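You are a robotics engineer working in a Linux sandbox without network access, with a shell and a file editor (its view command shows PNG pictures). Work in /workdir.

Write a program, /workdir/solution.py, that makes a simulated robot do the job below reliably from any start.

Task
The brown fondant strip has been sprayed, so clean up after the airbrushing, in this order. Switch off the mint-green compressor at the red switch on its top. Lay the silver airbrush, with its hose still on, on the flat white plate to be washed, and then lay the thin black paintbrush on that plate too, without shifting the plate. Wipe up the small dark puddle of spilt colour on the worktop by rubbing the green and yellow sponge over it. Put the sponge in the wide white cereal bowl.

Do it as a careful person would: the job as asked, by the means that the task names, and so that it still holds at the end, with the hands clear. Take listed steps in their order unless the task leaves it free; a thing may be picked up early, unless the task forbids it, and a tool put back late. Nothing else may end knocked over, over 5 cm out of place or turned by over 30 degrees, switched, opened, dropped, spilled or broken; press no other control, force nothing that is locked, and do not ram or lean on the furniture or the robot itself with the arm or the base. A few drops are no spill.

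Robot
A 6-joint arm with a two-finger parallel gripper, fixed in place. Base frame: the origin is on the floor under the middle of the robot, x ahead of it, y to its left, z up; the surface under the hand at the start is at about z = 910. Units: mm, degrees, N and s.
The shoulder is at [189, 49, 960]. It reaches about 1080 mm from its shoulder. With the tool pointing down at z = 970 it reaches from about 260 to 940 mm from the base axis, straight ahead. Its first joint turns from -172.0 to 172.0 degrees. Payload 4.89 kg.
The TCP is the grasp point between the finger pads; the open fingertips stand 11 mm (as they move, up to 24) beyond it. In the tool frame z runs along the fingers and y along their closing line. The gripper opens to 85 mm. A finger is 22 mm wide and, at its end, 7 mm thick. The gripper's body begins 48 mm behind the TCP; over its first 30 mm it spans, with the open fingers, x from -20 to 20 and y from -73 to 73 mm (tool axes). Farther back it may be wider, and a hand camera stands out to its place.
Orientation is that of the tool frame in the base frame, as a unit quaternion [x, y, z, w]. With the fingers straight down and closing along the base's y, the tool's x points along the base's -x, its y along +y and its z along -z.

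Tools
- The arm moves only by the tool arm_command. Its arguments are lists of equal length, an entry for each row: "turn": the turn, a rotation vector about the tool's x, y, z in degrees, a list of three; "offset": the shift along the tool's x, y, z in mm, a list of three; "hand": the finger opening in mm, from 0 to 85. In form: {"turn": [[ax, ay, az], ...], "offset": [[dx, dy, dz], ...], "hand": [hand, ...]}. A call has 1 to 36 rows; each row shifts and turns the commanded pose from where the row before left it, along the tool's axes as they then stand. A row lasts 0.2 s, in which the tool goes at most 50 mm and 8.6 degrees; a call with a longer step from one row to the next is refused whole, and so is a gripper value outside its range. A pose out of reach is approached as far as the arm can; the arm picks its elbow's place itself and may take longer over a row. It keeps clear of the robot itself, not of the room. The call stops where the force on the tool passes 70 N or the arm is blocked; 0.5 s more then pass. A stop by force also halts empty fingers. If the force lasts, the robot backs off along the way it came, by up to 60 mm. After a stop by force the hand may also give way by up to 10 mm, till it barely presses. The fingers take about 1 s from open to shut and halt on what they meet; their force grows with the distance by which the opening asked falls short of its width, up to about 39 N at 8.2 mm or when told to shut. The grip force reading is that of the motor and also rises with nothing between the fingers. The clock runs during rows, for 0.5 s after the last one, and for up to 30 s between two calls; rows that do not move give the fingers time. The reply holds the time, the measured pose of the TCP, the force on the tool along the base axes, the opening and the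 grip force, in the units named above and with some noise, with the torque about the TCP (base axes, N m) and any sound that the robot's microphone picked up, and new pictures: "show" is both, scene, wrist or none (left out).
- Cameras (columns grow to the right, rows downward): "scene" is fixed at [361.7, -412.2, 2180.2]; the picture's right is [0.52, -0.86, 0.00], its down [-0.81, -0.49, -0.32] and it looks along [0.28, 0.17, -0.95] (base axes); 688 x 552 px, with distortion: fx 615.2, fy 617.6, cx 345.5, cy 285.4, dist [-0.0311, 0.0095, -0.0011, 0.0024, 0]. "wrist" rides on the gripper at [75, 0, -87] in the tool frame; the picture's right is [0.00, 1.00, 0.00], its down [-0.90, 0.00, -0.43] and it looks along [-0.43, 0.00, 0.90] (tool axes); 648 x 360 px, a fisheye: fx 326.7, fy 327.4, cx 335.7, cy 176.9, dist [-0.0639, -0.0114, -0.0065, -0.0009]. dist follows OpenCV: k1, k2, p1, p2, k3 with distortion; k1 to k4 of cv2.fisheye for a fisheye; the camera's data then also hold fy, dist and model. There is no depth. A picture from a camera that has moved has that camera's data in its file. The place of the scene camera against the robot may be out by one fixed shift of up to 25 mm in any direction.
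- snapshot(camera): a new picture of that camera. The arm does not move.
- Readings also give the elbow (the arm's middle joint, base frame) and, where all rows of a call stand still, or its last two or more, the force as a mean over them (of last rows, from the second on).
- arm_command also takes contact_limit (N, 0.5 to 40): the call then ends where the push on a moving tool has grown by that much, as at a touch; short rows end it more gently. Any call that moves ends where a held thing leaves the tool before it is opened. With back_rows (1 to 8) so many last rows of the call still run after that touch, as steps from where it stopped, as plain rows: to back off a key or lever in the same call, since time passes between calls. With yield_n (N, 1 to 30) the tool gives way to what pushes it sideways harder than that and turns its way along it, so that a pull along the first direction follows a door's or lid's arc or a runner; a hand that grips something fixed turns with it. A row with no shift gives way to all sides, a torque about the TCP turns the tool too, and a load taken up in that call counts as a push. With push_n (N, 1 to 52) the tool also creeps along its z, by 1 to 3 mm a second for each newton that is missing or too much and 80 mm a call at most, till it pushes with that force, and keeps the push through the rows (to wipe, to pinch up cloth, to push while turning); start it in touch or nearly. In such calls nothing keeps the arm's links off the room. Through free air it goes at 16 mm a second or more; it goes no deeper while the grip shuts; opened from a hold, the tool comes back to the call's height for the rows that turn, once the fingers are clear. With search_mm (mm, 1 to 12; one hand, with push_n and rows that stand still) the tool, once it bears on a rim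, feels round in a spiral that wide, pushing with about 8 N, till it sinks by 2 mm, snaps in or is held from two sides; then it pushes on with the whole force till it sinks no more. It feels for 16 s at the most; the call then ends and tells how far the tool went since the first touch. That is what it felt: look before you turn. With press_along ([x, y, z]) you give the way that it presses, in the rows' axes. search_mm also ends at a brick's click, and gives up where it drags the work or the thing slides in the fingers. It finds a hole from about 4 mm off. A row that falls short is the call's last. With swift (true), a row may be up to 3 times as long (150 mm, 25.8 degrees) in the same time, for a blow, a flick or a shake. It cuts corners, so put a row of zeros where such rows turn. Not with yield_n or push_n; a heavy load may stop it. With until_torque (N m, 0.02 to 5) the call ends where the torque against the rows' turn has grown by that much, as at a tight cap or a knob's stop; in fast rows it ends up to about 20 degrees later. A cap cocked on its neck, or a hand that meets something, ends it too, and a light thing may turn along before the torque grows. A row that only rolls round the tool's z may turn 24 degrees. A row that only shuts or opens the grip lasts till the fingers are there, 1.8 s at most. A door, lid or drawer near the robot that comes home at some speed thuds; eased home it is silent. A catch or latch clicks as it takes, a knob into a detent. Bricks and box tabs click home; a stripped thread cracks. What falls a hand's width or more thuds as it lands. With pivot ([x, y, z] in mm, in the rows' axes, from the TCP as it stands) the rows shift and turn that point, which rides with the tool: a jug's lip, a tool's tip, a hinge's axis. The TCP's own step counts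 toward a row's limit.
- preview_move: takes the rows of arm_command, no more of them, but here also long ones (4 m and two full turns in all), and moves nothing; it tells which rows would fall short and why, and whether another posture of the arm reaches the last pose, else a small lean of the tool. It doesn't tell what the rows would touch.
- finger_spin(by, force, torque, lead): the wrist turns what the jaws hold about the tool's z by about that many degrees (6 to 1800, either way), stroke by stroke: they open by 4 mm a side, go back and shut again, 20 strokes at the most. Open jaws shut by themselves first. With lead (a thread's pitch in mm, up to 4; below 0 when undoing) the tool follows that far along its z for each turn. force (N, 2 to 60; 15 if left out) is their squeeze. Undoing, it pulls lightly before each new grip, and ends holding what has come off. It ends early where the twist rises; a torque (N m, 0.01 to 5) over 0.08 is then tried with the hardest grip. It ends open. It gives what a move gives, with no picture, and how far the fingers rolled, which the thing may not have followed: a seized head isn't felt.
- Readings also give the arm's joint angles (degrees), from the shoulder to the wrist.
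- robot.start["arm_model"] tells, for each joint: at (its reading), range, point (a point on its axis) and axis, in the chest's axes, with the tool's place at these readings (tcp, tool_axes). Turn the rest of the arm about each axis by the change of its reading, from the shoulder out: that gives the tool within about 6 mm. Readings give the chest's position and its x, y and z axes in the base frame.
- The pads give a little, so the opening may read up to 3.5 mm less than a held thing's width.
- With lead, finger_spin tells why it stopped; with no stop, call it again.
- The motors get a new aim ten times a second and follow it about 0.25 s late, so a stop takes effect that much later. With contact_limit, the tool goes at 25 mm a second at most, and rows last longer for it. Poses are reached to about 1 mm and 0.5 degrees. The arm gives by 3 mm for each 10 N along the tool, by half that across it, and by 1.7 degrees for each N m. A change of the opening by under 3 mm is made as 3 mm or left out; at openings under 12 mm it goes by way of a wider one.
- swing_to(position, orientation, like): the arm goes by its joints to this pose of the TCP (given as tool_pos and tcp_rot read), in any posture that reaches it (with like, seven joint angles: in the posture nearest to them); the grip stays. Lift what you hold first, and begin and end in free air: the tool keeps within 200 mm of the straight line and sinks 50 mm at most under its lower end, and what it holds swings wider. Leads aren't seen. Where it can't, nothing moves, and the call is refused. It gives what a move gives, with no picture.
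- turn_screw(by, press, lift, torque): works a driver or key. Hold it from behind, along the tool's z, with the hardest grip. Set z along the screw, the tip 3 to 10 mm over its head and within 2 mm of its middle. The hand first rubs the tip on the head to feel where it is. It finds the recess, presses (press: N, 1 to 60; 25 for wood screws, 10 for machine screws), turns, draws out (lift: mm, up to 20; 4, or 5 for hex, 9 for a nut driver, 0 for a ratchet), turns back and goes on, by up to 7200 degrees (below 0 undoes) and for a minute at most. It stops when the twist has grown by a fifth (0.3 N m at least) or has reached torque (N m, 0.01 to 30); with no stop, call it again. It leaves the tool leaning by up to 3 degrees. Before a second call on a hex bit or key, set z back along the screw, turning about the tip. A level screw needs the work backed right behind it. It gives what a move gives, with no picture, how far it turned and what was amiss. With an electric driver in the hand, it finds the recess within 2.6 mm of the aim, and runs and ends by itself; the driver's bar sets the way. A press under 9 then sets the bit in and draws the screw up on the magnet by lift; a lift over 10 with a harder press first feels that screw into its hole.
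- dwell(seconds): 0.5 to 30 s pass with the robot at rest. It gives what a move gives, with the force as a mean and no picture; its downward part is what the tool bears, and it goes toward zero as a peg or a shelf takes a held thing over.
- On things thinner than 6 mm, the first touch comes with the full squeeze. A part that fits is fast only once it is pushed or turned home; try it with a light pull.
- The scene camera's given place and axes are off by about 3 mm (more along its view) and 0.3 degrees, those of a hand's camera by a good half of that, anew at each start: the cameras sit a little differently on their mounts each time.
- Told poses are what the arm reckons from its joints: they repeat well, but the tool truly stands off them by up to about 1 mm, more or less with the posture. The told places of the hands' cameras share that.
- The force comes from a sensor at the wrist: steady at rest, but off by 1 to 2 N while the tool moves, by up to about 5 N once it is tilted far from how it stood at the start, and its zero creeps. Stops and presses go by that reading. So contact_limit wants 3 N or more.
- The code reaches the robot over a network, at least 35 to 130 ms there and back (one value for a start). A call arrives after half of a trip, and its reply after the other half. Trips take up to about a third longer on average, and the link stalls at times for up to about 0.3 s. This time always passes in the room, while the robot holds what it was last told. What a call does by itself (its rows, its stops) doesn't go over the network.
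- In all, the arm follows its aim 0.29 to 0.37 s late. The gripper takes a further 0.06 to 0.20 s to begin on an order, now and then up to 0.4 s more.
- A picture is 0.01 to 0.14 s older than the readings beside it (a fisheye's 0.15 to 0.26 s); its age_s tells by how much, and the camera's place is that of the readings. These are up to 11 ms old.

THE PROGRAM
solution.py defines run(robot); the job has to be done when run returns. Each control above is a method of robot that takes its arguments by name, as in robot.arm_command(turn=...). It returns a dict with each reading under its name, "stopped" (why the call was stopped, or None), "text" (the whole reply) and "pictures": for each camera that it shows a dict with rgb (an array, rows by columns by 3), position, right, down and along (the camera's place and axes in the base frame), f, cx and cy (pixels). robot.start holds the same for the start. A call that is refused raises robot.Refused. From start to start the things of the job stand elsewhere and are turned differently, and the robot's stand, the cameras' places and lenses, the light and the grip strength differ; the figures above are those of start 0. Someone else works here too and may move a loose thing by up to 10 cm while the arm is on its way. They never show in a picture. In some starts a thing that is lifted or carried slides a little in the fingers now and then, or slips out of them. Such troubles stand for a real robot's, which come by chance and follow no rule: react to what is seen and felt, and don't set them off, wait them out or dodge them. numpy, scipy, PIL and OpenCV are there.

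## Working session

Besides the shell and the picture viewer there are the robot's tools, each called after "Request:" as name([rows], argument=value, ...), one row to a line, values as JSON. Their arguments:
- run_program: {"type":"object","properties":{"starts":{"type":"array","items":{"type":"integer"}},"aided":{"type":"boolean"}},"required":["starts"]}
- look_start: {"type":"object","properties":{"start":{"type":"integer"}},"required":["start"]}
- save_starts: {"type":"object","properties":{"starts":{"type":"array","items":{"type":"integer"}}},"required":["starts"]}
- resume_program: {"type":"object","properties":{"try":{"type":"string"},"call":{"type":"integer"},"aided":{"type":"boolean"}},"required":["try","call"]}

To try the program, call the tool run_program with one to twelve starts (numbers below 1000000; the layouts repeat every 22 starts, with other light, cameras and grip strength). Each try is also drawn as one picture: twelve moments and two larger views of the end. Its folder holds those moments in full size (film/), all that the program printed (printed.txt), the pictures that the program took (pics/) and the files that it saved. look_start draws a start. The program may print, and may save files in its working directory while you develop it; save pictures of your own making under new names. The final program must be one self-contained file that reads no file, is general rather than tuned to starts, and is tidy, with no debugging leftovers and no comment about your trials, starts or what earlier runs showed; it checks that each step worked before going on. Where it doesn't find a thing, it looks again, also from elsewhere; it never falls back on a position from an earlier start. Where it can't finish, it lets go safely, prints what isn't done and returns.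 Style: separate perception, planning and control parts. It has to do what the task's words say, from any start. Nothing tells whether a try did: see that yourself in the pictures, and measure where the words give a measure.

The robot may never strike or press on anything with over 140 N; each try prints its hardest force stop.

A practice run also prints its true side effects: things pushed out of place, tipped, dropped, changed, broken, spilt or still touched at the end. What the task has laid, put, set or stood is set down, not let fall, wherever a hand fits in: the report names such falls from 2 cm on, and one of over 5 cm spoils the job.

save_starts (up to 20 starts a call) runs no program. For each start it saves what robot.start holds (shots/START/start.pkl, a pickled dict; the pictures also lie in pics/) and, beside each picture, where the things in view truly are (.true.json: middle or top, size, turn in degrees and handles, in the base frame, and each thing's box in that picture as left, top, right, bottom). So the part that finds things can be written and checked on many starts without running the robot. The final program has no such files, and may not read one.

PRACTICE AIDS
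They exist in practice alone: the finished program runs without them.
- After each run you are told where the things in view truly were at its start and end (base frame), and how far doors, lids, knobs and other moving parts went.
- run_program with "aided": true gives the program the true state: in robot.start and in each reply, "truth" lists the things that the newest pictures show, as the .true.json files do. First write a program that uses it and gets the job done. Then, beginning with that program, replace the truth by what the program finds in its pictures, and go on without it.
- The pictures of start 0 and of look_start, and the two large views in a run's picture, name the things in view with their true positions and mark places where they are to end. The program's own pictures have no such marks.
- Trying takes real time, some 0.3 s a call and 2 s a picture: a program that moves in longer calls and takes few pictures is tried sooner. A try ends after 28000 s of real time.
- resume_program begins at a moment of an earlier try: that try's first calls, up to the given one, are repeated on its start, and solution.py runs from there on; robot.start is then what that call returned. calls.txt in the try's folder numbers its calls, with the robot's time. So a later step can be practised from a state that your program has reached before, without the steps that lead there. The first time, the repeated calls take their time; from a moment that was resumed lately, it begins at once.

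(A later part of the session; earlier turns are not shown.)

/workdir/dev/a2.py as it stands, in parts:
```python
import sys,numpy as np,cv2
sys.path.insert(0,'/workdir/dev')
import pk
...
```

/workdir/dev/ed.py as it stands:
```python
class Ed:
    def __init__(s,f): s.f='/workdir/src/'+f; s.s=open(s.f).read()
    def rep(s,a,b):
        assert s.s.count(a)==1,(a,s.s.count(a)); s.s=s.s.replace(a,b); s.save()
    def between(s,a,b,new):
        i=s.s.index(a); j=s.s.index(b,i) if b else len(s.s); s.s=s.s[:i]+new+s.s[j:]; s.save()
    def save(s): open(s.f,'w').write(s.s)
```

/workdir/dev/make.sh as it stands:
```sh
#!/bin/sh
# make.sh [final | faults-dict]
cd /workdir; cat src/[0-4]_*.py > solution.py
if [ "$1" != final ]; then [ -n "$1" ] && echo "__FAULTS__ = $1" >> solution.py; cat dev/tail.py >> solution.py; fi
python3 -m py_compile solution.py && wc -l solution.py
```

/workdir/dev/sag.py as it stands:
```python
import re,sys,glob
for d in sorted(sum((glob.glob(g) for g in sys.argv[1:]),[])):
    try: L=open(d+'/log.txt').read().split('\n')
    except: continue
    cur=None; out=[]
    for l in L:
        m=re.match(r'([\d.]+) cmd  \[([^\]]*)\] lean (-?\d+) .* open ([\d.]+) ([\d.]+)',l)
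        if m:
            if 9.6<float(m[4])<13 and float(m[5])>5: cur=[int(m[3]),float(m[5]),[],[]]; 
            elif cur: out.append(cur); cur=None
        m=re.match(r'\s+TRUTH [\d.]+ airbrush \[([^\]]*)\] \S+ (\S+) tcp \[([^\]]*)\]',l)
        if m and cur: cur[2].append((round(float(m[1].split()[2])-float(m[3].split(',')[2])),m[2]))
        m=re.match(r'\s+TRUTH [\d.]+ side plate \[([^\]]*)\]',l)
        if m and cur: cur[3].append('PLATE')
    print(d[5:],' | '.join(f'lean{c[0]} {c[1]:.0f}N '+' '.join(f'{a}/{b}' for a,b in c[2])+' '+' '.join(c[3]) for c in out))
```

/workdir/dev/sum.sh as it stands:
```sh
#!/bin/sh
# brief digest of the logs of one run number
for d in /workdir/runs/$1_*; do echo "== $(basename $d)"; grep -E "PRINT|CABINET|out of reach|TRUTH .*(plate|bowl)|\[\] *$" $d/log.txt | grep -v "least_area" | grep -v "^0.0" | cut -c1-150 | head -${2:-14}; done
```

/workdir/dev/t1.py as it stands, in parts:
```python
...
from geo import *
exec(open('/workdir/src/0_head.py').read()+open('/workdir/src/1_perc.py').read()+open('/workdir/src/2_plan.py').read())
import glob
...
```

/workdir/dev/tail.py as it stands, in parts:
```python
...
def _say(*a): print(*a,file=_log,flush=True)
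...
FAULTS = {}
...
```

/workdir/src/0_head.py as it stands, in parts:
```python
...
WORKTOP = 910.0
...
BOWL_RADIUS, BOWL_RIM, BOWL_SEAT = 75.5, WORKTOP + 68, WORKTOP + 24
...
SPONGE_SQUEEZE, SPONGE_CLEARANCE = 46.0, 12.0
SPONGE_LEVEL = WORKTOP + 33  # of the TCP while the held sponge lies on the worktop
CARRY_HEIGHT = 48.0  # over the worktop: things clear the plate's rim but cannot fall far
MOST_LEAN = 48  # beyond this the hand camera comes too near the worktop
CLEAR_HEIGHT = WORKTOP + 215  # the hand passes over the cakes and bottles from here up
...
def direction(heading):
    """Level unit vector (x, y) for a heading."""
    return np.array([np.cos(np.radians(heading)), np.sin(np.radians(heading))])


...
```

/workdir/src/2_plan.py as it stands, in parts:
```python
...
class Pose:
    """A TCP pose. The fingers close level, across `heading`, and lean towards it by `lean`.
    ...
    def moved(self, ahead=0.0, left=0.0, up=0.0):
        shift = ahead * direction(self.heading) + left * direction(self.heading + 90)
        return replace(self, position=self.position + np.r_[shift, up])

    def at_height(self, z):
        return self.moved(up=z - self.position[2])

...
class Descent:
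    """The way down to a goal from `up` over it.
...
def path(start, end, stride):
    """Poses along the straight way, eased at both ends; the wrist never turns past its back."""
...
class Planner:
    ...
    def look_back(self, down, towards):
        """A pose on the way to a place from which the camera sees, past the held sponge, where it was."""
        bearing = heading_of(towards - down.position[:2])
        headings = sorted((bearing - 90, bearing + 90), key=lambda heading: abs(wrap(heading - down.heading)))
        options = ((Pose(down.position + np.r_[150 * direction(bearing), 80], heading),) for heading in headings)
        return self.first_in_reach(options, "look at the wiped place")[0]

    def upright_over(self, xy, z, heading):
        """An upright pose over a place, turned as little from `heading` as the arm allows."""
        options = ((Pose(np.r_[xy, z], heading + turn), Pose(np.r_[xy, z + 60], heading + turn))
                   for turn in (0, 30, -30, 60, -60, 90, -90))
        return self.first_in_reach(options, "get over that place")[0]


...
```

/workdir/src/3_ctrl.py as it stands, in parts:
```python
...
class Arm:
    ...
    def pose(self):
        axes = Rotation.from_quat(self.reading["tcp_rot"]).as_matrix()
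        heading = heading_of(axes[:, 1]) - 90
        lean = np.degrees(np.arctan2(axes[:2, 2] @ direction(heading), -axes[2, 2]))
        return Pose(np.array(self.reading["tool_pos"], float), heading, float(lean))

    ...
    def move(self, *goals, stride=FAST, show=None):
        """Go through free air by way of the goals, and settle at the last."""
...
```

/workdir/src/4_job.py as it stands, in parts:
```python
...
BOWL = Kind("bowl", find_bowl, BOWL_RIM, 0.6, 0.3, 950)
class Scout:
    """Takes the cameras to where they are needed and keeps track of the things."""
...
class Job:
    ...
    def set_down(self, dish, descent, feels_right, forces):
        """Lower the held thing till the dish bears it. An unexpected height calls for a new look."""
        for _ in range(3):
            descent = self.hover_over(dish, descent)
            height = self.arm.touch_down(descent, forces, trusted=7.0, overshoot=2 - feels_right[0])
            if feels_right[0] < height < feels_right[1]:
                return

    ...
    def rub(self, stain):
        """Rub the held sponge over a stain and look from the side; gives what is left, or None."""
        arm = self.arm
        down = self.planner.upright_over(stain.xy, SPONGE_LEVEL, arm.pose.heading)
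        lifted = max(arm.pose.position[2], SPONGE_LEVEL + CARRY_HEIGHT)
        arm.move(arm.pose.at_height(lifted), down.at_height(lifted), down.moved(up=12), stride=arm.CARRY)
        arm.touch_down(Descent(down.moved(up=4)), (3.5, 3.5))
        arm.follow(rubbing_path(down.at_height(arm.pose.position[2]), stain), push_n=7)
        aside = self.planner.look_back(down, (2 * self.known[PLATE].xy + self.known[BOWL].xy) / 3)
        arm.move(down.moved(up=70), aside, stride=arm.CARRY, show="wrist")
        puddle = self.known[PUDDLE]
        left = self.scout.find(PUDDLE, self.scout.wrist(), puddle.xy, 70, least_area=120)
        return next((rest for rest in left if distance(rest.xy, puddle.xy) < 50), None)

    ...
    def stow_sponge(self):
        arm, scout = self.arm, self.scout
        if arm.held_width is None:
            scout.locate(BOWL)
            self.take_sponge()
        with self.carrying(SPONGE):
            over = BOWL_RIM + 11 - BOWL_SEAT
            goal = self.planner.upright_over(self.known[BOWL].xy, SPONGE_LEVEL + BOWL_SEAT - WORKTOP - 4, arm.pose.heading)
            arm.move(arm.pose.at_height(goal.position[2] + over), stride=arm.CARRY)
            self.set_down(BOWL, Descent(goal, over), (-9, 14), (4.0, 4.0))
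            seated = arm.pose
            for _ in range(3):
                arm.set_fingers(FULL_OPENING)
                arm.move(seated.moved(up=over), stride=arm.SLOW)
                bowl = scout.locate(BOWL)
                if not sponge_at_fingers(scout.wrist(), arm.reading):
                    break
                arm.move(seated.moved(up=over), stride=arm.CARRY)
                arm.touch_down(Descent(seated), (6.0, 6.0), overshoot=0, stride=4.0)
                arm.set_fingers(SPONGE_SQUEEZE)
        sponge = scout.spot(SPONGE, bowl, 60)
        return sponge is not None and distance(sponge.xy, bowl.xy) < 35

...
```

Request:
run_program(starts=[20,0,4,19,9,16], aided=true)

```text
start 20: the program ran to its end; ended at 182 s after 58 calls; force stops 0; side effects: none; picture: runs/025_start20/film.png
truly, at the start (base frame, mm): compressor switch middle [1051.0, -56.0, 996.0], turned to 24.0 degrees (shut 0.0, open 24.0); airbrush middle [841.0, -673.0, 916.0], turned -81.0 degrees; side plate middle [758.0, -385.0, 920.0], turned -29.0 degrees; fine paintbrush middle [441.0, -553.0, 914.0], turned -70.0 degrees; sponge middle [523.0, -214.0, 926.0]; small bowl top [448.0, 73.0, 918.0], turned 82.0 degrees; cereal bowl middle [448.0, 73.0, 944.0], turned 82.0 degrees; striped cake middle [745.0, 120.0, 991.0], turned -90.0 degrees
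truly, at the end (base frame, mm): compressor switch middle [1051.0, -56.0, 996.0], turned to -0.0 degrees (shut 0.0, open 24.0); airbrush middle [750.0, -420.0, 926.0], turned -17.0 degrees; side plate middle [758.0, -385.0, 920.0], turned -29.0 degrees; fine paintbrush middle [763.0, -365.0, 927.0], turned -3.0 degrees; sponge middle [448.0, 72.0, 950.0]; small bowl top [448.0, 73.0, 918.0], turned 82.0 degrees; cereal bowl middle [448.0, 73.0, 944.0], turned 82.0 degrees; striped cake middle [745.0, 120.0, 991.0], turned -90.0 degrees
truly, parts that move: compressor switch turns from 0 (shut) to 24 (open) degrees: 24 at the start, -0 to 24 on the way, -0 at the end; pressure dial turns from 0 (shut) to 180 (open) degrees: 90 at the start, 90 to 90 on the way, 90 at the end; red colour flip lid turns from 0 (shut) to 165 (open) degrees: -0 at the start, -0 to -0 on the way, -0 at the end; blue colour flip lid turns from 0 (shut) to 165 (open) degrees: -0 at the start, -0 to -0 on the way, -0 at the end; brown colour flip lid turns from 0 (shut) to 165 (open) degrees: 104 at the start, 104 to 104 on the way, 104 at the end; airbrush trigger slides from 0 (shut) to 4 (open) mm: -0 at the start, -0 to -0 on the way, -0 at the end; stock cupboard drawer slides from 0 (shut) to 475 (open) mm: 0 at the start, 0 to 0 on the way, 0 at the end; top tool unit drawer slides from 0 (shut) to 475 (open) mm: 0 at the start, 0 to 0 on the way, 0 at the end
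All done.

start 0: the program ran to its end; ended at 179 s after 57 calls; force stops 0; side effects: none; picture: runs/025_start0/film.png
truly, at the start (base frame, mm): compressor switch middle [1051.0, -56.0, 996.0], turned to 24.0 degrees (shut 0.0, open 24.0); airbrush middle [841.0, -672.0, 916.0], turned -81.0 degrees; side plate middle [719.0, -374.0, 920.0], turned -178.0 degrees; fine paintbrush middle [497.0, -529.0, 914.0], turned 117.0 degrees; sponge middle [482.0, -230.0, 926.0]; small bowl top [435.0, 133.0, 918.0], turned -33.0 degrees
truly, at the end (base frame, mm): compressor switch middle [1051.0, -56.0, 996.0], turned to -0.0 degrees (shut 0.0, open 24.0); airbrush middle [713.0, -410.0, 926.0], turned -11.0 degrees; side plate middle [719.0, -374.0, 920.0], turned -178.0 degrees; fine paintbrush middle [718.0, -353.0, 927.0], turned -175.0 degrees; sponge middle [435.0, 133.0, 950.0]; small bowl top [435.0, 133.0, 918.0], turned -33.0 degrees; cereal bowl middle [435.0, 133.0, 944.0], turned -33.0 degrees; striped cake middle [745.0, 120.0, 991.0], turned -90.0 degrees
truly, parts that move: compressor switch turns from 0 (shut) to 24 (open) degrees: 24 at the start, -0 to 24 on the way, -0 at the end; pressure dial turns from 0 (shut) to 180 (open) degrees: 90 at the start, 90 to 90 on the way, 90 at the end; red colour flip lid turns from 0 (shut) to 165 (open) degrees: -0 at the start, -0 to -0 on the way, -0 at the end; blue colour flip lid turns from 0 (shut) to 165 (open) degrees: -0 at the start, -0 to -0 on the way, -0 at the end; brown colour flip lid turns from 0 (shut) to 165 (open) degrees: 104 at the start, 104 to 104 on the way, 104 at the end; airbrush trigger slides from 0 (shut) to 4 (open) mm: -0 at the start, -0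 to -0 on the way, -0 at the end; stock cupboard drawer slides from 0 (shut) to 475 (open) mm: 0 at the start, 0 to 0 on the way, 0 at the end; top tool unit drawer slides from 0 (shut) to 475 (open) mm: 0 at the start, 0 to 0 on the way, 0 at the end
All done.

start 4: the program ran to its end; ended at 177 s after 56 calls; force stops 0; side effects: none; picture: runs/025_start4/film.png
truly, at the start (base frame, mm): compressor switch middle [1051.0, 44.0, 996.0], turned to 24.0 degrees (shut 0.0, open 24.0); airbrush middle [841.0, -573.0, 916.0], turned -81.0 degrees; side plate middle [830.0, -251.0, 920.0], turned -132.0 degrees; fine paintbrush middle [521.0, -409.0, 914.0], turned -36.0 degrees; sponge middle [370.0, -87.0, 926.0]; small bowl top [501.0, 76.0, 918.0], turned 80.0 degrees; cereal bowl middle [501.0, 76.0, 944.0], turned 80.0 degrees
truly, at the end (base frame, mm): compressor switch middle [1051.0, 44.0, 996.0], turned to -0.0 degrees (shut 0.0, open 24.0); airbrush middle [817.0, -286.0, 927.0], turned -29.0 degrees; side plate middle [830.0, -251.0, 920.0], turned -132.0 degrees; fine paintbrush middle [837.0, -232.0, 927.0], turned -14.0 degrees; sponge middle [501.0, 75.0, 950.0]; small bowl top [501.0, 76.0, 918.0], turned 80.0 degrees; cereal bowl middle [501.0, 76.0, 944.0], turned 80.0 degrees; striped cake middle [745.0, 220.0, 991.0], turned -90.0 degrees
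truly, parts that move: compressor switch turns from 0 (shut) to 24 (open) degrees: 24 at the start, -0 to 24 on the way, -0 at the end; pressure dial turns from 0 (shut) to 180 (open) degrees: 90 at the start, 90 to 90 on the way, 90 at the end; red colour flip lid turns from 0 (shut) to 165 (open) degrees: -0 at the start, -0 to -0 on the way, -0 at the end; blue colour flip lid turns from 0 (shut) to 165 (open) degrees: -0 at the start, -0 to -0 on the way, -0 at the end; airbrush trigger slides from 0 (shut) to 4 (open) mm: -0 at the start, -0 to -0 on the way, -0 at the end; brown colour flip lid turns from 0 (shut) to 165 (open) degrees: 104 at the start, 104 to 104 on the way, 104 at the end; stock cupboard drawer slides from 0 (shut) to 475 (open) mm: 0 at the start, 0 to 0 on the way, 0 at the end; top tool unit drawer slides from 0 (shut) to 475 (open) mm: 0 at the start, 0 to 0 on the way, 0 at the end
All done.

start 19: the program ran to its end; ended at 180 s after 56 calls; force stops 0; side effects: none; picture: runs/025_start19/film.png
truly, at the start (base frame, mm): compressor switch middle [783.0, 704.0, 996.0], turned to 24.0 degrees (shut 0.0, open 24.0); airbrush middle [1070.0, 119.0, 916.0], turned -36.0 degrees; side plate middle [798.0, 276.0, 920.0], turned 21.0 degrees; fine paintbrush middle [835.0, -88.0, 914.0], turned -10.0 degrees; sponge middle [386.0, 276.0, 926.0]; small bowl top [261.0, 424.0, 918.0], turned -7.0 degrees; cereal bowl middle [261.0, 424.0, 944.0], turned -7.0 degrees
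truly, at the end (base frame, mm): compressor switch middle [782.0, 703.0, 996.0], turned to -0.0 degrees (shut 0.0, open 24.0); airbrush middle [817.0, 245.0, 926.0], turned 28.0 degrees; side plate middle [798.0, 276.0, 920.0], turned 21.0 degrees; fine paintbrush middle [783.0, 292.0, 927.0], turned 43.0 degrees; sponge middle [261.0, 423.0, 950.0]; small bowl top [261.0, 424.0, 918.0], turned -7.0 degrees; cereal bowl middle [261.0, 424.0, 944.0], turned -7.0 degrees; striped cake middle [442.0, 612.0, 991.0], turned -45.0 degrees
truly, parts that move: compressor switch turns from 0 (shut) to 24 (open) degrees: 24 at the start, -0 to 24 on the way, -0 at the end; pressure dial turns from 0 (shut) to 180 (open) degrees: 90 at the start, 90 to 90 on the way, 90 at the end; red colour flip lid turns from 0 (shut) to 165 (open) degrees: -0 at the start, -0 to -0 on the way, -0 at the end; blue colour flip lid turns from 0 (shut) to 165 (open) degrees: -0 at the start, -0 to -0 on the way, -0 at the end; brown colour flip lid turns from 0 (shut) to 165 (open) degrees: 104 at the start, 104 to 104 on the way, 104 at the end; airbrush trigger slides from 0 (shut) to 4 (open) mm: -0 at the start, -0 to -0 on the way, -0 at the end; stock cupboard drawer slides from 0 (shut) to 475 (open) mm: 0 at the start, 0 to 0 on the way, 0 at the end; top tool unit drawer slides from 0 (shut) to 475 (open) mm: 0 at the start, 0 to 0 on the way, 0 at the end
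All done.

start 9: the program ran to its end; ended at 178 s after 58 calls; force stops 0; side effects: none; picture: runs/025_start9/film.png
truly, at the start (base frame, mm): compressor switch middle [1051.0, 44.0, 996.0], turned to 24.0 degrees (shut 0.0, open 24.0); airbrush middle [841.0, -572.0, 916.0], turned -81.0 degrees; side plate middle [782.0, -329.0, 920.0], turned -6.0 degrees; fine paintbrush middle [449.0, -558.0, 914.0], turned -159.0 degrees; sponge middle [435.0, -144.0, 926.0]; small bowl top [455.0, 48.0, 918.0], turned 135.0 degrees; cereal bowl middle [455.0, 48.0, 944.0], turned 135.0 degrees
truly, at the end (base frame, mm): compressor switch middle [1051.0, 44.0, 996.0], turned to -0.0 degrees (shut 0.0, open 24.0); airbrush middle [774.0, -365.0, 927.0], turned -23.0 degrees; side plate middle [782.0, -329.0, 920.0], turned -6.0 degrees; fine paintbrush middle [785.0, -310.0, 927.0], turned 172.0 degrees; sponge middle [454.0, 49.0, 950.0]; small bowl top [455.0, 48.0, 918.0], turned 135.0 degrees; cereal bowl middle [455.0, 48.0, 944.0], turned 135.0 degrees; striped cake middle [745.0, 220.0, 991.0], turned -90.0 degrees
truly, parts that move: compressor switch turns from 0 (shut) to 24 (open) degrees: 24 at the start, -0 to 24 on the way, -0 at the end; pressure dial turns from 0 (shut) to 180 (open) degrees: 90 at the start, 90 to 90 on the way, 90 at the end; red colour flip lid turns from 0 (shut) to 165 (open) degrees: -0 at the start, -0 to -0 on the way, -0 at the end; blue colour flip lid turns from 0 (shut) to 165 (open) degrees: -0 at the start, -0 to -0 on the way, -0 at the end; brown colour flip lid turns from 0 (shut) to 165 (open) degrees: 104 at the start, 104 to 104 on the way, 104 at the end; airbrush trigger slides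 from 0 (shut) to 4 (open) mm: -0 at the start, -0 to -0 on the way, -0 at the end; stock cupboard drawer slides from 0 (shut) to 475 (open) mm: 0 at the start, 0 to 0 on the way, 0 at the end; case lid turns from 0 (shut) to 115 (open) degrees: -0 at the start, -0 to -0 on the way, -0 at the end
All done.

start 16: the program ran to its end; ended at 208 s after 68 calls; force stops 0; side effects: none; picture: runs/025_start16/film.png
truly, at the start (base frame, mm): compressor switch middle [1051.0, 44.0, 996.0], turned to 24.0 degrees (shut 0.0, open 24.0); airbrush middle [841.0, -573.0, 916.0], turned -81.0 degrees; side plate middle [845.0, -290.0, 920.0], turned 52.0 degrees; fine paintbrush middle [510.0, -594.0, 914.0], turned 116.0 degrees; sponge middle [362.0, 22.0, 926.0]; small bowl top [464.0, 228.0, 918.0], turned -36.0 degrees; cereal bowl middle [464.0, 228.0, 944.0], turned -36.0 degrees
truly, at the end (base frame, mm): compressor switch middle [1051.0, 44.0, 996.0], turned to -0.0 degrees (shut 0.0, open 24.0); airbrush middle [830.0, -324.0, 927.0], turned -33.0 degrees; side plate middle [845.0, -290.0, 920.0], turned 52.0 degrees; fine paintbrush middle [850.0, -271.0, 927.0], turned 162.0 degrees; sponge middle [464.0, 228.0, 950.0]; small bowl top [464.0, 228.0, 918.0], turned -36.0 degrees; cereal bowl middle [464.0, 228.0, 944.0], turned -36.0 degrees; striped cake middle [745.0, 220.0, 991.0], turned -90.0 degrees
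truly, parts that move: compressor switch turns from 0 (shut) to 24 (open) degrees: 24 at the start, -0 to 24 on the way, -0 at the end; pressure dial turns from 0 (shut) to 180 (open) degrees: 90 at the start, 90 to 90 on the way, 90 at the end; red colour flip lid turns from 0 (shut) to 165 (open) degrees: -0 at the start, -0 to -0 on the way, -0 at the end; blue colour flip lid turns from 0 (shut) to 165 (open) degrees: -0 at the start, -0 to -0 on the way, -0 at the end; airbrush trigger slides from 0 (shut) to 4 (open) mm: -0 at the start, -0 to -0 on the way, -0 at the end; brown colour flip lid turns from 0 (shut) to 165 (open) degrees: 104 at the start, 104 to 104 on the way, 104 at the end; case lid turns from 0 (shut) to 115 (open) degrees: -0 at the start, -0 to -0 on the way, -0 at the end; turntable plate turns from 0 (shut) to 360 (open) degrees: 0 at the start, 0 to 0 on the way, 0 at the end
lay_airbrush: it slipped out of the fingers
All done.
```

```bash
cd /workdir; python3 dev/sag.py 'runs/025*'; sh dev/sum.sh 025; sed -n 19,34p runs/025_start20/log.txt | cut -c1-160; grep -h "find plate\|find bowl" runs/025*/log.txt | awk '{print $4,$9}' | tr -d ')],' | sort | uniq -c | tr '\n' ';'
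```

```text
025_start0 lean48 24N -14/92 -19/91 -19/90 
025_start16 lean26 26N -52/87  | lean22 26N -19/89 -16/96 -20/89 
025_start19 lean42 25N -16/92 -15/97 -21/90 
025_start20 lean48 24N -20/92 -26/86 -26/88 -19/89 
025_start4 lean26 25N -15/93 -15/95 -19/89 
025_start9 lean26 23N -18/91 -16/97 -20/90 
== 025_start0
   CABINET 19 9.6 [1008.7, -64.2, 1125.1]
   CABINET 18 21.8 [1008.9, -63.7, 1125.3]
PRINT All done.
== 025_start16
PRINT lay_airbrush: it slipped out of the fingers
PRINT All done.
== 025_start19
PRINT All done.
== 025_start20
   CABINET 19 9.1 [1001.8, -70.4, 1124.1]
PRINT All done.
== 025_start4
   CABINET 19 10.2 [988.4, 34.2, 1124.2]
PRINT All done.
== 025_start9
   CABINET 19 10.3 [1003.7, 24.3, 1125.7]
   CABINET 18 22.4 [1003.4, 23.7, 1125.6]
PRINT All done.
42.5 cmd {'contact_limit': 4.5} [854.1, -674.6, 934.7] lean 48 F [-3.3, 0.5, 0.7] open 28.1 0.0 ['stopped in row 15: the force on the tool changed b']
   touch 1.1
45.3 cmd  [854.0, -674.4, 936.0] lean 48 F [-3.4, -0.3, -0.1] open 10.4 38.8 
46.3 cmd  [854.1, -674.3, 936.0] lean 48 F [-3.7, -0.2, -0.2] open 10.4 38.5 
47.5 cmd  [854.0, -674.3, 936.0] lean 48 F [-3.0, 0.3, -0.5] open 10.4 24.4 
48.5 cmd  [854.0, -674.3, 936.0] lean 48 F [-3.1, 0.8, -1.0] open 10.4 24.3 
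   TRUTH 53.5 airbrush [ 791. -568.  981.] -60.0 92 tcp [808.7, -570.6, 1001.1]
   TRUTH 56.9 airbrush [ 739. -421.  961.] -17.0 86 tcp [755.1, -411.7, 987.1]
56.9 #13 find plate W  [([761, -384], 0, 0.55)] err 2.8 1.2 0.0
   TRUTH 59.7 airbrush [ 746. -420.  949.] -18.0 88 tcp [761.1, -410.7, 975.4]
59.7 cmd {'contact_limit': 4.0} [761.1, -410.7, 975.4] lean 34 F [-0.5, 0.5, -0.6] open 10.4 24.6 ['stopped in row 10: the force on the tool changed b']
   TRUTH 64.6 airbrush [ 750. -420.  925.] -17.0 89 tcp [759.6, -410.8, 944.4]
64.6 cmd {'contact_limit': 8.0} [759.6, -410.8, 944.4] lean 49 F [-0.6, 0.9, 2.4] open 10.4 23.4 ['stopped in row 22: the force on the tool changed b']
   touch 1.2
66.2 cmd  [759.6, -410.8, 944.4] lean 49 F [-0.2, 0.6, 1.2] open 23.7 0.0 
74.1 #14 find plate W  [([758, -384], 0, 0.83)] err 0.3 0.7 0.0
      1 bowl 0.37;      2 bowl 0.53;      1 bowl 0.54;      3 bowl 0.55;      1 bowl 0.56;      3 bowl 0.57;      1 bowl 0.59;      1 bowl 0.85;      1 bowl 0.87;      2 bowl 0.93;      4 bowl 0.97;     12 bowl 1.0;      1 plate 0.42;      1 plate 0.43;      1 plate 0.44;      2 plate 0.45;      3 plate 0.47;      1 plate 0.48;      1 plate 0.49;      1 plate 0.52;      1 plate 0.55;      1 plate 0.73;      1 plate 0.79;      4 plate 0.81;      2 plate 0.82;      3 plate 0.83;      5 plate 0.84;      2 plate 0.85;      1 plate 0.9;      1 plate 0.97;      1 plate 0.98;      4 plate 1.0;
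```

```bash
cd /workdir; cat > /tmp/e.py <<'E'
import sys; sys.path.insert(0,'/workdir/dev')
from ed import Ed
h=Ed('0_head.py')
h.rep('''lies on the worktop
''','''lies on the worktop
SPONGE_HIGH = SPONGE_LEVEL + BOWL_RIM + 7 - WORKTOP  # and while it is carried, just clear of the bowl's rim
''')
p=Ed('2_plan.py')
p.rep('''        options = ((Pose(down.position + np.r_[150 * direction(bearing), 80], heading),) for heading in headings)
''','''        position = np.r_[down.position[:2] + 150 * direction(bearing), SPONGE_HIGH]
        options = ((Pose(position, heading),) for heading in headings)
''')
p.rep('''Pose(np.r_[xy, z + 60], heading + turn))''','''Pose(np.r_[xy, SPONGE_HIGH], heading + turn))''')
j=Ed('4_job.py')
j.rep('''        lifted = max(arm.pose.position[2], SPONGE_LEVEL + CARRY_HEIGHT)
        arm.move(arm.pose.at_height(lifted), down.at_height(lifted), down.moved(up=12), stride=arm.CARRY)
''','''        arm.move(arm.pose.at_height(SPONGE_HIGH), down.at_height(SPONGE_HIGH), down.moved(up=12), stride=arm.CARRY)
''')
j.rep('''arm.move(down.moved(up=70), aside''','''arm.move(down.at_height(SPONGE_HIGH), aside''')
j.rep('''            over = BOWL_RIM + 11 - BOWL_SEAT
            goal = self.planner.upright_over(self.known[BOWL].xy, SPONGE_LEVEL + BOWL_SEAT - WORKTOP - 4, arm.pose.heading)
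            arm.move(arm.pose.at_height(goal.position[2] + over), stride=arm.CARRY)
            self.set_down(BOWL, Descent(goal, over), (-9, 14), (4.0, 4.0))
''','''            seat = SPONGE_LEVEL + BOWL_SEAT - WORKTOP - 4
            goal = self.planner.upright_over(self.known[BOWL].xy, seat, arm.pose.heading)
            arm.move(arm.pose.at_height(SPONGE_HIGH), stride=arm.CARRY)
            self.set_down(BOWL, Descent(goal, SPONGE_HIGH - seat), (-9, 14), (4.0, 4.0))
''')
j.rep('''                arm.move(seated.moved(up=over), stride=arm.SLOW)''','''                arm.move(seated.at_height(SPONGE_HIGH), stride=arm.SLOW)''')
j.rep('''                arm.move(seated.moved(up=over), stride=arm.CARRY)''','''                arm.move(seated.at_height(SPONGE_HIGH), stride=arm.CARRY)''')
E
python3 /tmp/e.py; cat >> dev/tail.py <<'E'
_loc=Scout.locate
def _l(self,kind):
    r=_loc(self,kind); todo=FAULTS.get('stale '+kind.name)
    if todo:
        d=todo.pop(0)
        if d:
            off=d*direction(np.random.default_rng().uniform(0,360)); r=replace(r,xy=r.xy+off); self.known[kind]=r; _say('   STALE',kind.name,off.round())
    return r
Scout.locate=_l
E
sh dev/make.sh "{'stale plate':[100],'stale bowl':[100],'stale sponge':[100],'stale paintbrush':[100]}"
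```

```text
1581 solution.py
```

Request:
run_program(starts=[5,8,11,12,13,14,15,17], aided=true)

```text
start 5: the program ran to its end; ended at 211 s after 66 calls; force stops 0; side effects: none; picture: runs/026_start5/film.png
truly, at the start (base frame, mm): compressor switch middle [1051.0, 44.0, 996.0], turned to 24.0 degrees (shut 0.0, open 24.0); airbrush middle [841.0, -572.0, 916.0], turned -81.0 degrees; side plate middle [803.0, -283.0, 920.0], turned 162.0 degrees; fine paintbrush middle [427.0, -588.0, 914.0], turned 27.0 degrees; sponge middle [390.0, -140.0, 926.0]; small bowl top [521.0, 164.0, 918.0], turned -82.0 degrees; cereal bowl middle [521.0, 164.0, 944.0], turned -82.0 degrees
truly, at the end (base frame, mm): compressor switch middle [1051.0, 44.0, 996.0], turned to -0.0 degrees (shut 0.0, open 24.0); airbrush middle [794.0, -318.0, 926.0], turned -17.0 degrees; side plate middle [802.0, -284.0, 920.0], turned 161.0 degrees; fine paintbrush middle [803.0, -262.0, 927.0], turned 179.0 degrees; sponge middle [521.0, 164.0, 951.0]; small bowl top [521.0, 164.0, 918.0], turned -82.0 degrees; cereal bowl middle [521.0, 164.0, 944.0], turned -82.0 degrees; striped cake middle [752.0, 231.0, 991.0], turned -94.0 degrees
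truly, parts that move: compressor switch turns from 0 (shut) to 24 (open) degrees: 24 at the start, -0 to 24 on the way, -0 at the end; pressure dial turns from 0 (shut) to 180 (open) degrees: 90 at the start, 90 to 90 on the way, 90 at the end; red colour flip lid turns from 0 (shut) to 165 (open) degrees: -0 at the start, -0 to -0 on the way, -0 at the end; blue colour flip lid turns from 0 (shut) to 165 (open) degrees: -0 at the start, -0 to -0 on the way, -0 at the end; airbrush trigger slides from 0 (shut) to 4 (open) mm: -0 at the start, -0 to -0 on the way, -0 at the end; brown colour flip lid turns from 0 (shut) to 165 (open) degrees: 104 at the start, 104 to 104 on the way, 104 at the end; stock cupboard drawer slides from 0 (shut) to 475 (open) mm: 0 at the start, 0 to 0 on the way, 0 at the end; case lid turns from 0 (shut) to 115 (open) degrees: -0 at the start, -0 to -0 on the way, -0 at the end
All done.

start 8: the program ran to its end; ended at 441 s after 148 calls; force stops 0; side effects: small bowl was pushed out of place; picture: runs/026_start8/film.png
truly, at the start (base frame, mm): compressor switch middle [1051.0, 44.0, 996.0], turned to 24.0 degrees (shut 0.0, open 24.0); airbrush middle [841.0, -572.0, 916.0], turned -81.0 degrees; side plate middle [774.0, -349.0, 920.0], turned 178.0 degrees; fine paintbrush middle [412.0, -552.0, 914.0], turned -27.0 degrees; sponge middle [460.0, -111.0, 926.0]; small bowl top [488.0, 117.0, 918.0], turned -60.0 degrees
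truly, at the end (base frame, mm): compressor switch middle [1051.0, 44.0, 996.0], turned to -0.0 degrees (shut 0.0, open 24.0); airbrush middle [779.0, -396.0, 926.0], turned -27.0 degrees; side plate middle [790.0, -364.0, 920.0], turned -171.0 degrees; fine paintbrush middle [795.0, -341.0, 927.0], turned -12.0 degrees; sponge middle [640.0, -343.0, 950.0]; striped cake middle [745.0, 220.0, 991.0], turned -90.0 degrees
truly, parts that move: compressor switch turns from 0 (shut) to 24 (open) degrees: 24 at the start, -0 to 24 on the way, -0 at the end; pressure dial turns from 0 (shut) to 180 (open) degrees: 90 at the start, 90 to 90 on the way, 90 at the end; red colour flip lid turns from 0 (shut) to 165 (open) degrees: -0 at the start, -0 to -0 on the way, -0 at the end; blue colour flip lid turns from 0 (shut) to 165 (open) degrees: -0 at the start, -0 to -0 on the way, -0 at the end; brown colour flip lid turns from 0 (shut) to 165 (open) degrees: 104 at the start, 104 to 104 on the way, 104 at the end; airbrush trigger slides from 0 (shut) to 4 (open) mm: -0 at the start, -0 to -0 on the way, -0 at the end; stock cupboard drawer slides from 0 (shut) to 475 (open) mm: 0 at the start, 0 to 0 on the way, 0 at the end; case lid turns from 0 (shut) to 115 (open) degrees: -0 at the start, -0 to -0 on the way, -0 at the end
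wipe: the sponge is no longer there
stow_sponge: the bowl is no longer there
stow_sponge: the bowl is no longer there
stow_sponge: the bowl is no longer there
stow_sponge: the bowl is no longer there
All done.

start 11: the program ran to its end; ended at 213 s after 67 calls; force stops 0; side effects: none; picture: runs/026_start11/film.png
truly, at the start (base frame, mm): compressor switch middle [783.0, 704.0, 996.0], turned to 24.0 degrees (shut 0.0, open 24.0); airbrush middle [1070.0, 120.0, 916.0], turned -36.0 degrees; side plate middle [821.0, 261.0, 920.0], turned 164.0 degrees; fine paintbrush middle [794.0, -198.0, 914.0], turned 162.0 degrees; sponge middle [370.0, 300.0, 926.0]; small bowl top [240.0, 467.0, 918.0], turned 64.0 degrees
truly, at the end (base frame, mm): compressor switch middle [782.0, 704.0, 996.0], turned to -0.0 degrees (shut 0.0, open 24.0); airbrush middle [835.0, 228.0, 927.0], turned 16.0 degrees; side plate middle [821.0, 261.0, 920.0], turned 164.0 degrees; fine paintbrush middle [811.0, 279.0, 927.0], turned -149.0 degrees; sponge middle [239.0, 468.0, 950.0]; cereal bowl middle [240.0, 467.0, 944.0], turned 64.0 degrees; striped cake middle [442.0, 612.0, 991.0], turned -45.0 degrees
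truly, parts that move: compressor switch turns from 0 (shut) to 24 (open) degrees: 24 at the start, -0 to 24 on the way, -0 at the end; pressure dial turns from 0 (shut) to 180 (open) degrees: 90 at the start, 90 to 90 on the way, 90 at the end; red colour flip lid turns from 0 (shut) to 165 (open) degrees: -0 at the start, -0 to -0 on the way, -0 at the end; blue colour flip lid turns from 0 (shut) to 165 (open) degrees: -0 at the start, -0 to -0 on the way, -0 at the end; brown colour flip lid turns from 0 (shut) to 165 (open) degrees: 104 at the start, 104 to 104 on the way, 104 at the end; airbrush trigger slides from 0 (shut) to 4 (open) mm: -0 at the start, -0 to -0 on the way, -0 at the end; stock cupboard drawer slides from 0 (shut) to 475 (open) mm: 0 at the start, 0 to 0 on the way, 0 at the end; case lid turns from 0 (shut) to 115 (open) degrees: -0 at the start, -0 to -0 on the way, -0 at the end
wipe: the sponge is no longer there
All done.

start 12: the program ran to its end; ended at 189 s after 61 calls; force stops 0; side effects: none; picture: runs/026_start12/film.png
truly, at the start (base frame, mm): compressor switch middle [747.0, 740.0, 996.0], turned to 24.0 degrees (shut 0.0, open 24.0); airbrush middle [1035.0, 155.0, 916.0], turned -36.0 degrees; side plate middle [820.0, 278.0, 920.0], turned 21.0 degrees; fine paintbrush middle [656.0, -87.0, 914.0], turned 114.0 degrees; sponge middle [332.0, 177.0, 926.0]; small bowl top [232.0, 453.0, 918.0], turned -86.0 degrees
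truly, at the end (base frame, mm): compressor switch middle [747.0, 739.0, 996.0], turned to -0.0 degrees (shut 0.0, open 24.0); airbrush middle [846.0, 253.0, 926.0], turned 42.0 degrees; side plate middle [820.0, 278.0, 920.0], turned 20.0 degrees; fine paintbrush middle [803.0, 290.0, 927.0], turned -123.0 degrees; sponge middle [231.0, 453.0, 950.0]; small bowl top [232.0, 453.0, 918.0], turned -86.0 degrees; cereal bowl middle [232.0, 453.0, 944.0], turned -86.0 degrees; striped cake middle [406.0, 647.0, 991.0], turned -45.0 degrees
truly, parts that move: compressor switch turns from 0 (shut) to 24 (open) degrees: 24 at the start, -0 to 24 on the way, -0 at the end; pressure dial turns from 0 (shut) to 180 (open) degrees: 90 at the start, 90 to 90 on the way, 90 at the end; red colour flip lid turns from 0 (shut) to 165 (open) degrees: -0 at the start, -0 to -0 on the way, -0 at the end; blue colour flip lid turns from 0 (shut) to 165 (open) degrees: -0 at the start, -0 to -0 on the way, -0 at the end; brown colour flip lid turns from 0 (shut) to 165 (open) degrees: 104 at the start, 104 to 104 on the way, 104 at the end; airbrush trigger slides from 0 (shut) to 4 (open) mm: -0 at the start, -0 to -0 on the way, -0 at the end; stock cupboard drawer slides from 0 (shut) to 475 (open) mm: 0 at the start, 0 to 0 on the way, 0 at the end; top tool unit drawer slides from 0 (shut) to 475 (open) mm: 0 at the start, 0 to 0 on the way, 0 at the end
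All done.

start 13: the program ran to its end; ended at 229 s after 77 calls; force stops 0; side effects: none; picture: runs/026_start13/film.png
truly, at the start (base frame, mm): compressor switch middle [783.0, 704.0, 996.0], turned to 24.0 degrees (shut 0.0, open 24.0); airbrush middle [1070.0, 119.0, 916.0], turned -36.0 degrees; side plate middle [889.0, 272.0, 921.0], turned 22.0 degrees; fine paintbrush middle [868.0, -290.0, 914.0], turned -157.0 degrees; sponge middle [549.0, 206.0, 926.0]; small bowl top [234.0, 371.0, 918.0], turned 64.0 degrees
truly, at the end (base frame, mm): compressor switch middle [782.0, 703.0, 996.0], turned to -0.0 degrees (shut 0.0, open 24.0); airbrush middle [904.0, 240.0, 928.0], turned 12.0 degrees; side plate middle [889.0, 273.0, 921.0], turned 22.0 degrees; fine paintbrush middle [880.0, 290.0, 928.0], turned -153.0 degrees; sponge middle [233.0, 371.0, 950.0]; small bowl top [234.0, 371.0, 918.0], turned 64.0 degrees; cereal bowl middle [234.0, 371.0, 944.0], turned 64.0 degrees; striped cake middle [442.0, 612.0, 991.0], turned -45.0 degrees
truly, parts that move: compressor switch turns from 0 (shut) to 24 (open) degrees: 24 at the start, -0 to 24 on the way, -0 at the end; pressure dial turns from 0 (shut) to 180 (open) degrees: 90 at the start, 90 to 90 on the way, 90 at the end; red colour flip lid turns from 0 (shut) to 165 (open) degrees: -0 at the start, -0 to -0 on the way, -0 at the end; blue colour flip lid turns from 0 (shut) to 165 (open) degrees: -0 at the start, -0 to -0 on the way, -0 at the end; brown colour flip lid turns from 0 (shut) to 165 (open) degrees: 104 at the start, 104 to 104 on the way, 104 at the end; airbrush trigger slides from 0 (shut) to 4 (open) mm: -0 at the start, -0 to -0 on the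 way, -0 at the end; stock cupboard drawer slides from 0 (shut) to 475 (open) mm: 0 at the start, 0 to 0 on the way, 0 at the end; case lid turns from 0 (shut) to 115 (open) degrees: -0 at the start, -0 to -0 on the way, -0 at the end
lay_airbrush: the fingers closed to 0.0 mm without a hold
wipe: the sponge is no longer there
All done.

start 14: the program ran to its end; ended at 213 s after 68 calls; force stops 0; side effects: none; picture: runs/026_start14/film.png
truly, at the start (base frame, mm): compressor switch middle [1051.0, 44.0, 996.0], turned to 24.0 degrees (shut 0.0, open 24.0); airbrush middle [841.0, -572.0, 916.0], turned -81.0 degrees; side plate middle [875.0, -306.0, 922.0], turned 83.0 degrees; fine paintbrush middle [553.0, -673.0, 914.0], turned 57.0 degrees; sponge middle [381.0, -135.0, 926.0]; small bowl top [453.0, 127.0, 918.0], turned 10.0 degrees
truly, at the end (base frame, mm): compressor switch middle [1051.0, 44.0, 996.0], turned to -0.0 degrees (shut 0.0, open 24.0); airbrush middle [870.0, -343.0, 929.0], turned -22.0 degrees; side plate middle [876.0, -307.0, 922.0], turned 84.0 degrees; fine paintbrush middle [879.0, -287.0, 929.0], turned 173.0 degrees; sponge middle [453.0, 127.0, 950.0]; small bowl top [453.0, 127.0, 918.0], turned 10.0 degrees; cereal bowl middle [453.0, 127.0, 944.0], turned 10.0 degrees; striped cake middle [745.0, 220.0, 991.0], turned -90.0 degrees
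truly, parts that move: compressor switch turns from 0 (shut) to 24 (open) degrees: 24 at the start, -0 to 24 on the way, -0 at the end; pressure dial turns from 0 (shut) to 180 (open) degrees: 90 at the start, 90 to 90 on the way, 90 at the end; red colour flip lid turns from 0 (shut) to 165 (open) degrees: -0 at the start, -0 to -0 on the way, -0 at the end; blue colour flip lid turns from 0 (shut) to 165 (open) degrees: -0 at the start, -0 to -0 on the way, -0 at the end; airbrush trigger slides from 0 (shut) to 4 (open) mm: -0 at the start, -0 to -0 on the way, -0 at the end; brown colour flip lid turns from 0 (shut) to 165 (open) degrees: 104 at the start, 104 to 104 on the way, 104 at the end; stock cupboard drawer slides from 0 (shut) to 475 (open) mm: 0 at the start, 0 to 0 on the way, 0 at the end; case lid turns from 0 (shut) to 115 (open) degrees: -0 at the start, -0 to -0 on the way, -0 at the end
All done.

start 15: the program ran to its end; ended at 201 s after 67 calls; force stops 0; side effects: none; picture: runs/026_start15/film.png
truly, at the start (base frame, mm): compressor switch middle [1051.0, 44.0, 996.0], turned to 24.0 degrees (shut 0.0, open 24.0); airbrush middle [841.0, -572.0, 916.0], turned -81.0 degrees; side plate middle [787.0, -295.0, 920.0], turned -100.0 degrees; fine paintbrush middle [458.0, -398.0, 914.0], turned -177.0 degrees; sponge middle [403.0, -149.0, 926.0]; small bowl top [500.0, 174.0, 918.0], turned -173.0 degrees
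truly, at the end (base frame, mm): compressor switch middle [1051.0, 44.0, 996.0], turned to -0.0 degrees (shut 0.0, open 24.0); airbrush middle [779.0, -332.0, 927.0], turned -17.0 degrees; side plate middle [786.0, -296.0, 920.0], turned -101.0 degrees; fine paintbrush middle [787.0, -277.0, 927.0], turned 178.0 degrees; sponge middle [500.0, 175.0, 950.0]; small bowl top [500.0, 174.0, 918.0], turned -173.0 degrees; cereal bowl middle [500.0, 174.0, 944.0], turned -173.0 degrees; striped cake middle [745.0, 220.0, 991.0], turned -90.0 degrees
truly, parts that move: compressor switch turns from 0 (shut) to 24 (open) degrees: 24 at the start, -0 to 24 on the way, -0 at the end; pressure dial turns from 0 (shut) to 180 (open) degrees: 90 at the start, 90 to 90 on the way, 90 at the end; red colour flip lid turns from 0 (shut) to 165 (open) degrees: -0 at the start, -0 to -0 on the way, -0 at the end; blue colour flip lid turns from 0 (shut) to 165 (open) degrees: -0 at the start, -0 to -0 on the way, -0 at the end; airbrush trigger slides from 0 (shut) to 4 (open) mm: -0 at the start, -0 to -0 on the way, -0 at the end; brown colour flip lid turns from 0 (shut) to 165 (open) degrees: 104 at the start, 104 to 104 on the way, 104 at the end; turntable plate turns from 0 (shut) to 360 (open) degrees: 0 at the start, 0 to 0 on the way, 0 at the end; top tool unit drawer slides from 0 (shut) to 475 (open) mm: 0 at the start, 0 to 0 on the way, 0 at the end
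wipe: the sponge is no longer there
All done.

start 17: the program ran to its end; ended at 188 s after 59 calls; force stops 0; side effects: none; picture: runs/026_start17/film.png
truly, at the start (base frame, mm): compressor switch middle [1051.0, 44.0, 996.0], turned to 24.0 degrees (shut 0.0, open 24.0); airbrush middle [841.0, -573.0, 916.0], turned -81.0 degrees; side plate middle [817.0, -294.0, 920.0], turned -134.0 degrees; fine paintbrush middle [533.0, -674.0, 914.0], turned -177.0 degrees; sponge middle [425.0, -143.0, 926.0]; small bowl top [486.0, 86.0, 918.0], turned 71.0 degrees; cereal bowl middle [486.0, 86.0, 944.0], turned 71.0 degrees
truly, at the end (base frame, mm): compressor switch middle [1051.0, 44.0, 996.0], turned to -0.0 degrees (shut 0.0, open 24.0); airbrush middle [805.0, -329.0, 926.0], turned -21.0 degrees; side plate middle [817.0, -294.0, 920.0], turned -134.0 degrees; fine paintbrush middle [817.0, -274.0, 927.0], turned 174.0 degrees; sponge middle [486.0, 86.0, 950.0]; small bowl top [486.0, 86.0, 918.0], turned 71.0 degrees; cereal bowl middle [486.0, 86.0, 944.0], turned 71.0 degrees; striped cake middle [745.0, 220.0, 991.0], turned -90.0 degrees
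truly, parts that move: compressor switch turns from 0 (shut) to 24 (open) degrees: 24 at the start, -0 to 24 on the way, -0 at the end; pressure dial turns from 0 (shut) to 180 (open) degrees: 90 at the start, 90 to 90 on the way, 90 at the end; red colour flip lid turns from 0 (shut) to 165 (open) degrees: -0 at the start, -0 to -0 on the way, -0 at the end; blue colour flip lid turns from 0 (shut) to 165 (open) degrees: -0 at the start, -0 to -0 on the way, -0 at the end; airbrush trigger slides from 0 (shut) to 4 (open) mm: -0 at the start, -0 to -0 on the way, -0 at the end; brown colour flip lid turns from 0 (shut) to 165 (open) degrees: 104 at the start, 104 to 104 on the way, 104 at the end; stock cupboard drawer slides from 0 (shut) to 475 (open) mm: 0 at the start, 0 to 0 on the way, 0 at the end; case lid turns from 0 (shut) to 115 (open) degrees: -0 at the start, -0 to -0 on the way, -0 at the end
All done.
```

```bash
cd /workdir; ls; ls runs | tail -20; wc -l src/*.py; cat dev/make.sh; cat dev/sum.sh
```

```text
__pycache__
dev
pics
runs
shots
solution.py
src
start0
view
019_start7
020_start10
021_start10
022_start16
023_start16
024_start16
025_start0
025_start16
025_start19
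025_start20
025_start4
025_start9
026_start11
026_start12
026_start13
026_start14
026_start15
026_start17
026_start5
026_start8
  101 src/0_head.py
  512 src/1_perc.py
  318 src/2_plan.py
  121 src/3_ctrl.py
  415 src/4_job.py
 1467 total
#!/bin/sh
# make.sh [final | faults-dict]
cd /workdir; cat src/[0-4]_*.py > solution.py
if [ "$1" != final ]; then [ -n "$1" ] && echo "__FAULTS__ = $1" >> solution.py; cat dev/tail.py >> solution.py; fi
python3 -m py_compile solution.py && wc -l solution.py
#!/bin/sh
# brief digest of the logs of one run number
for d in /workdir/runs/$1_*; do echo "== $(basename $d)"; grep -E "PRINT|CABINET|out of reach|TRUTH .*(plate|bowl)|\[\] *$" $d/log.txt | grep -v "least_area" | grep -v "^0.0" | cut -c1-150 | head -${2:-14}; done
```

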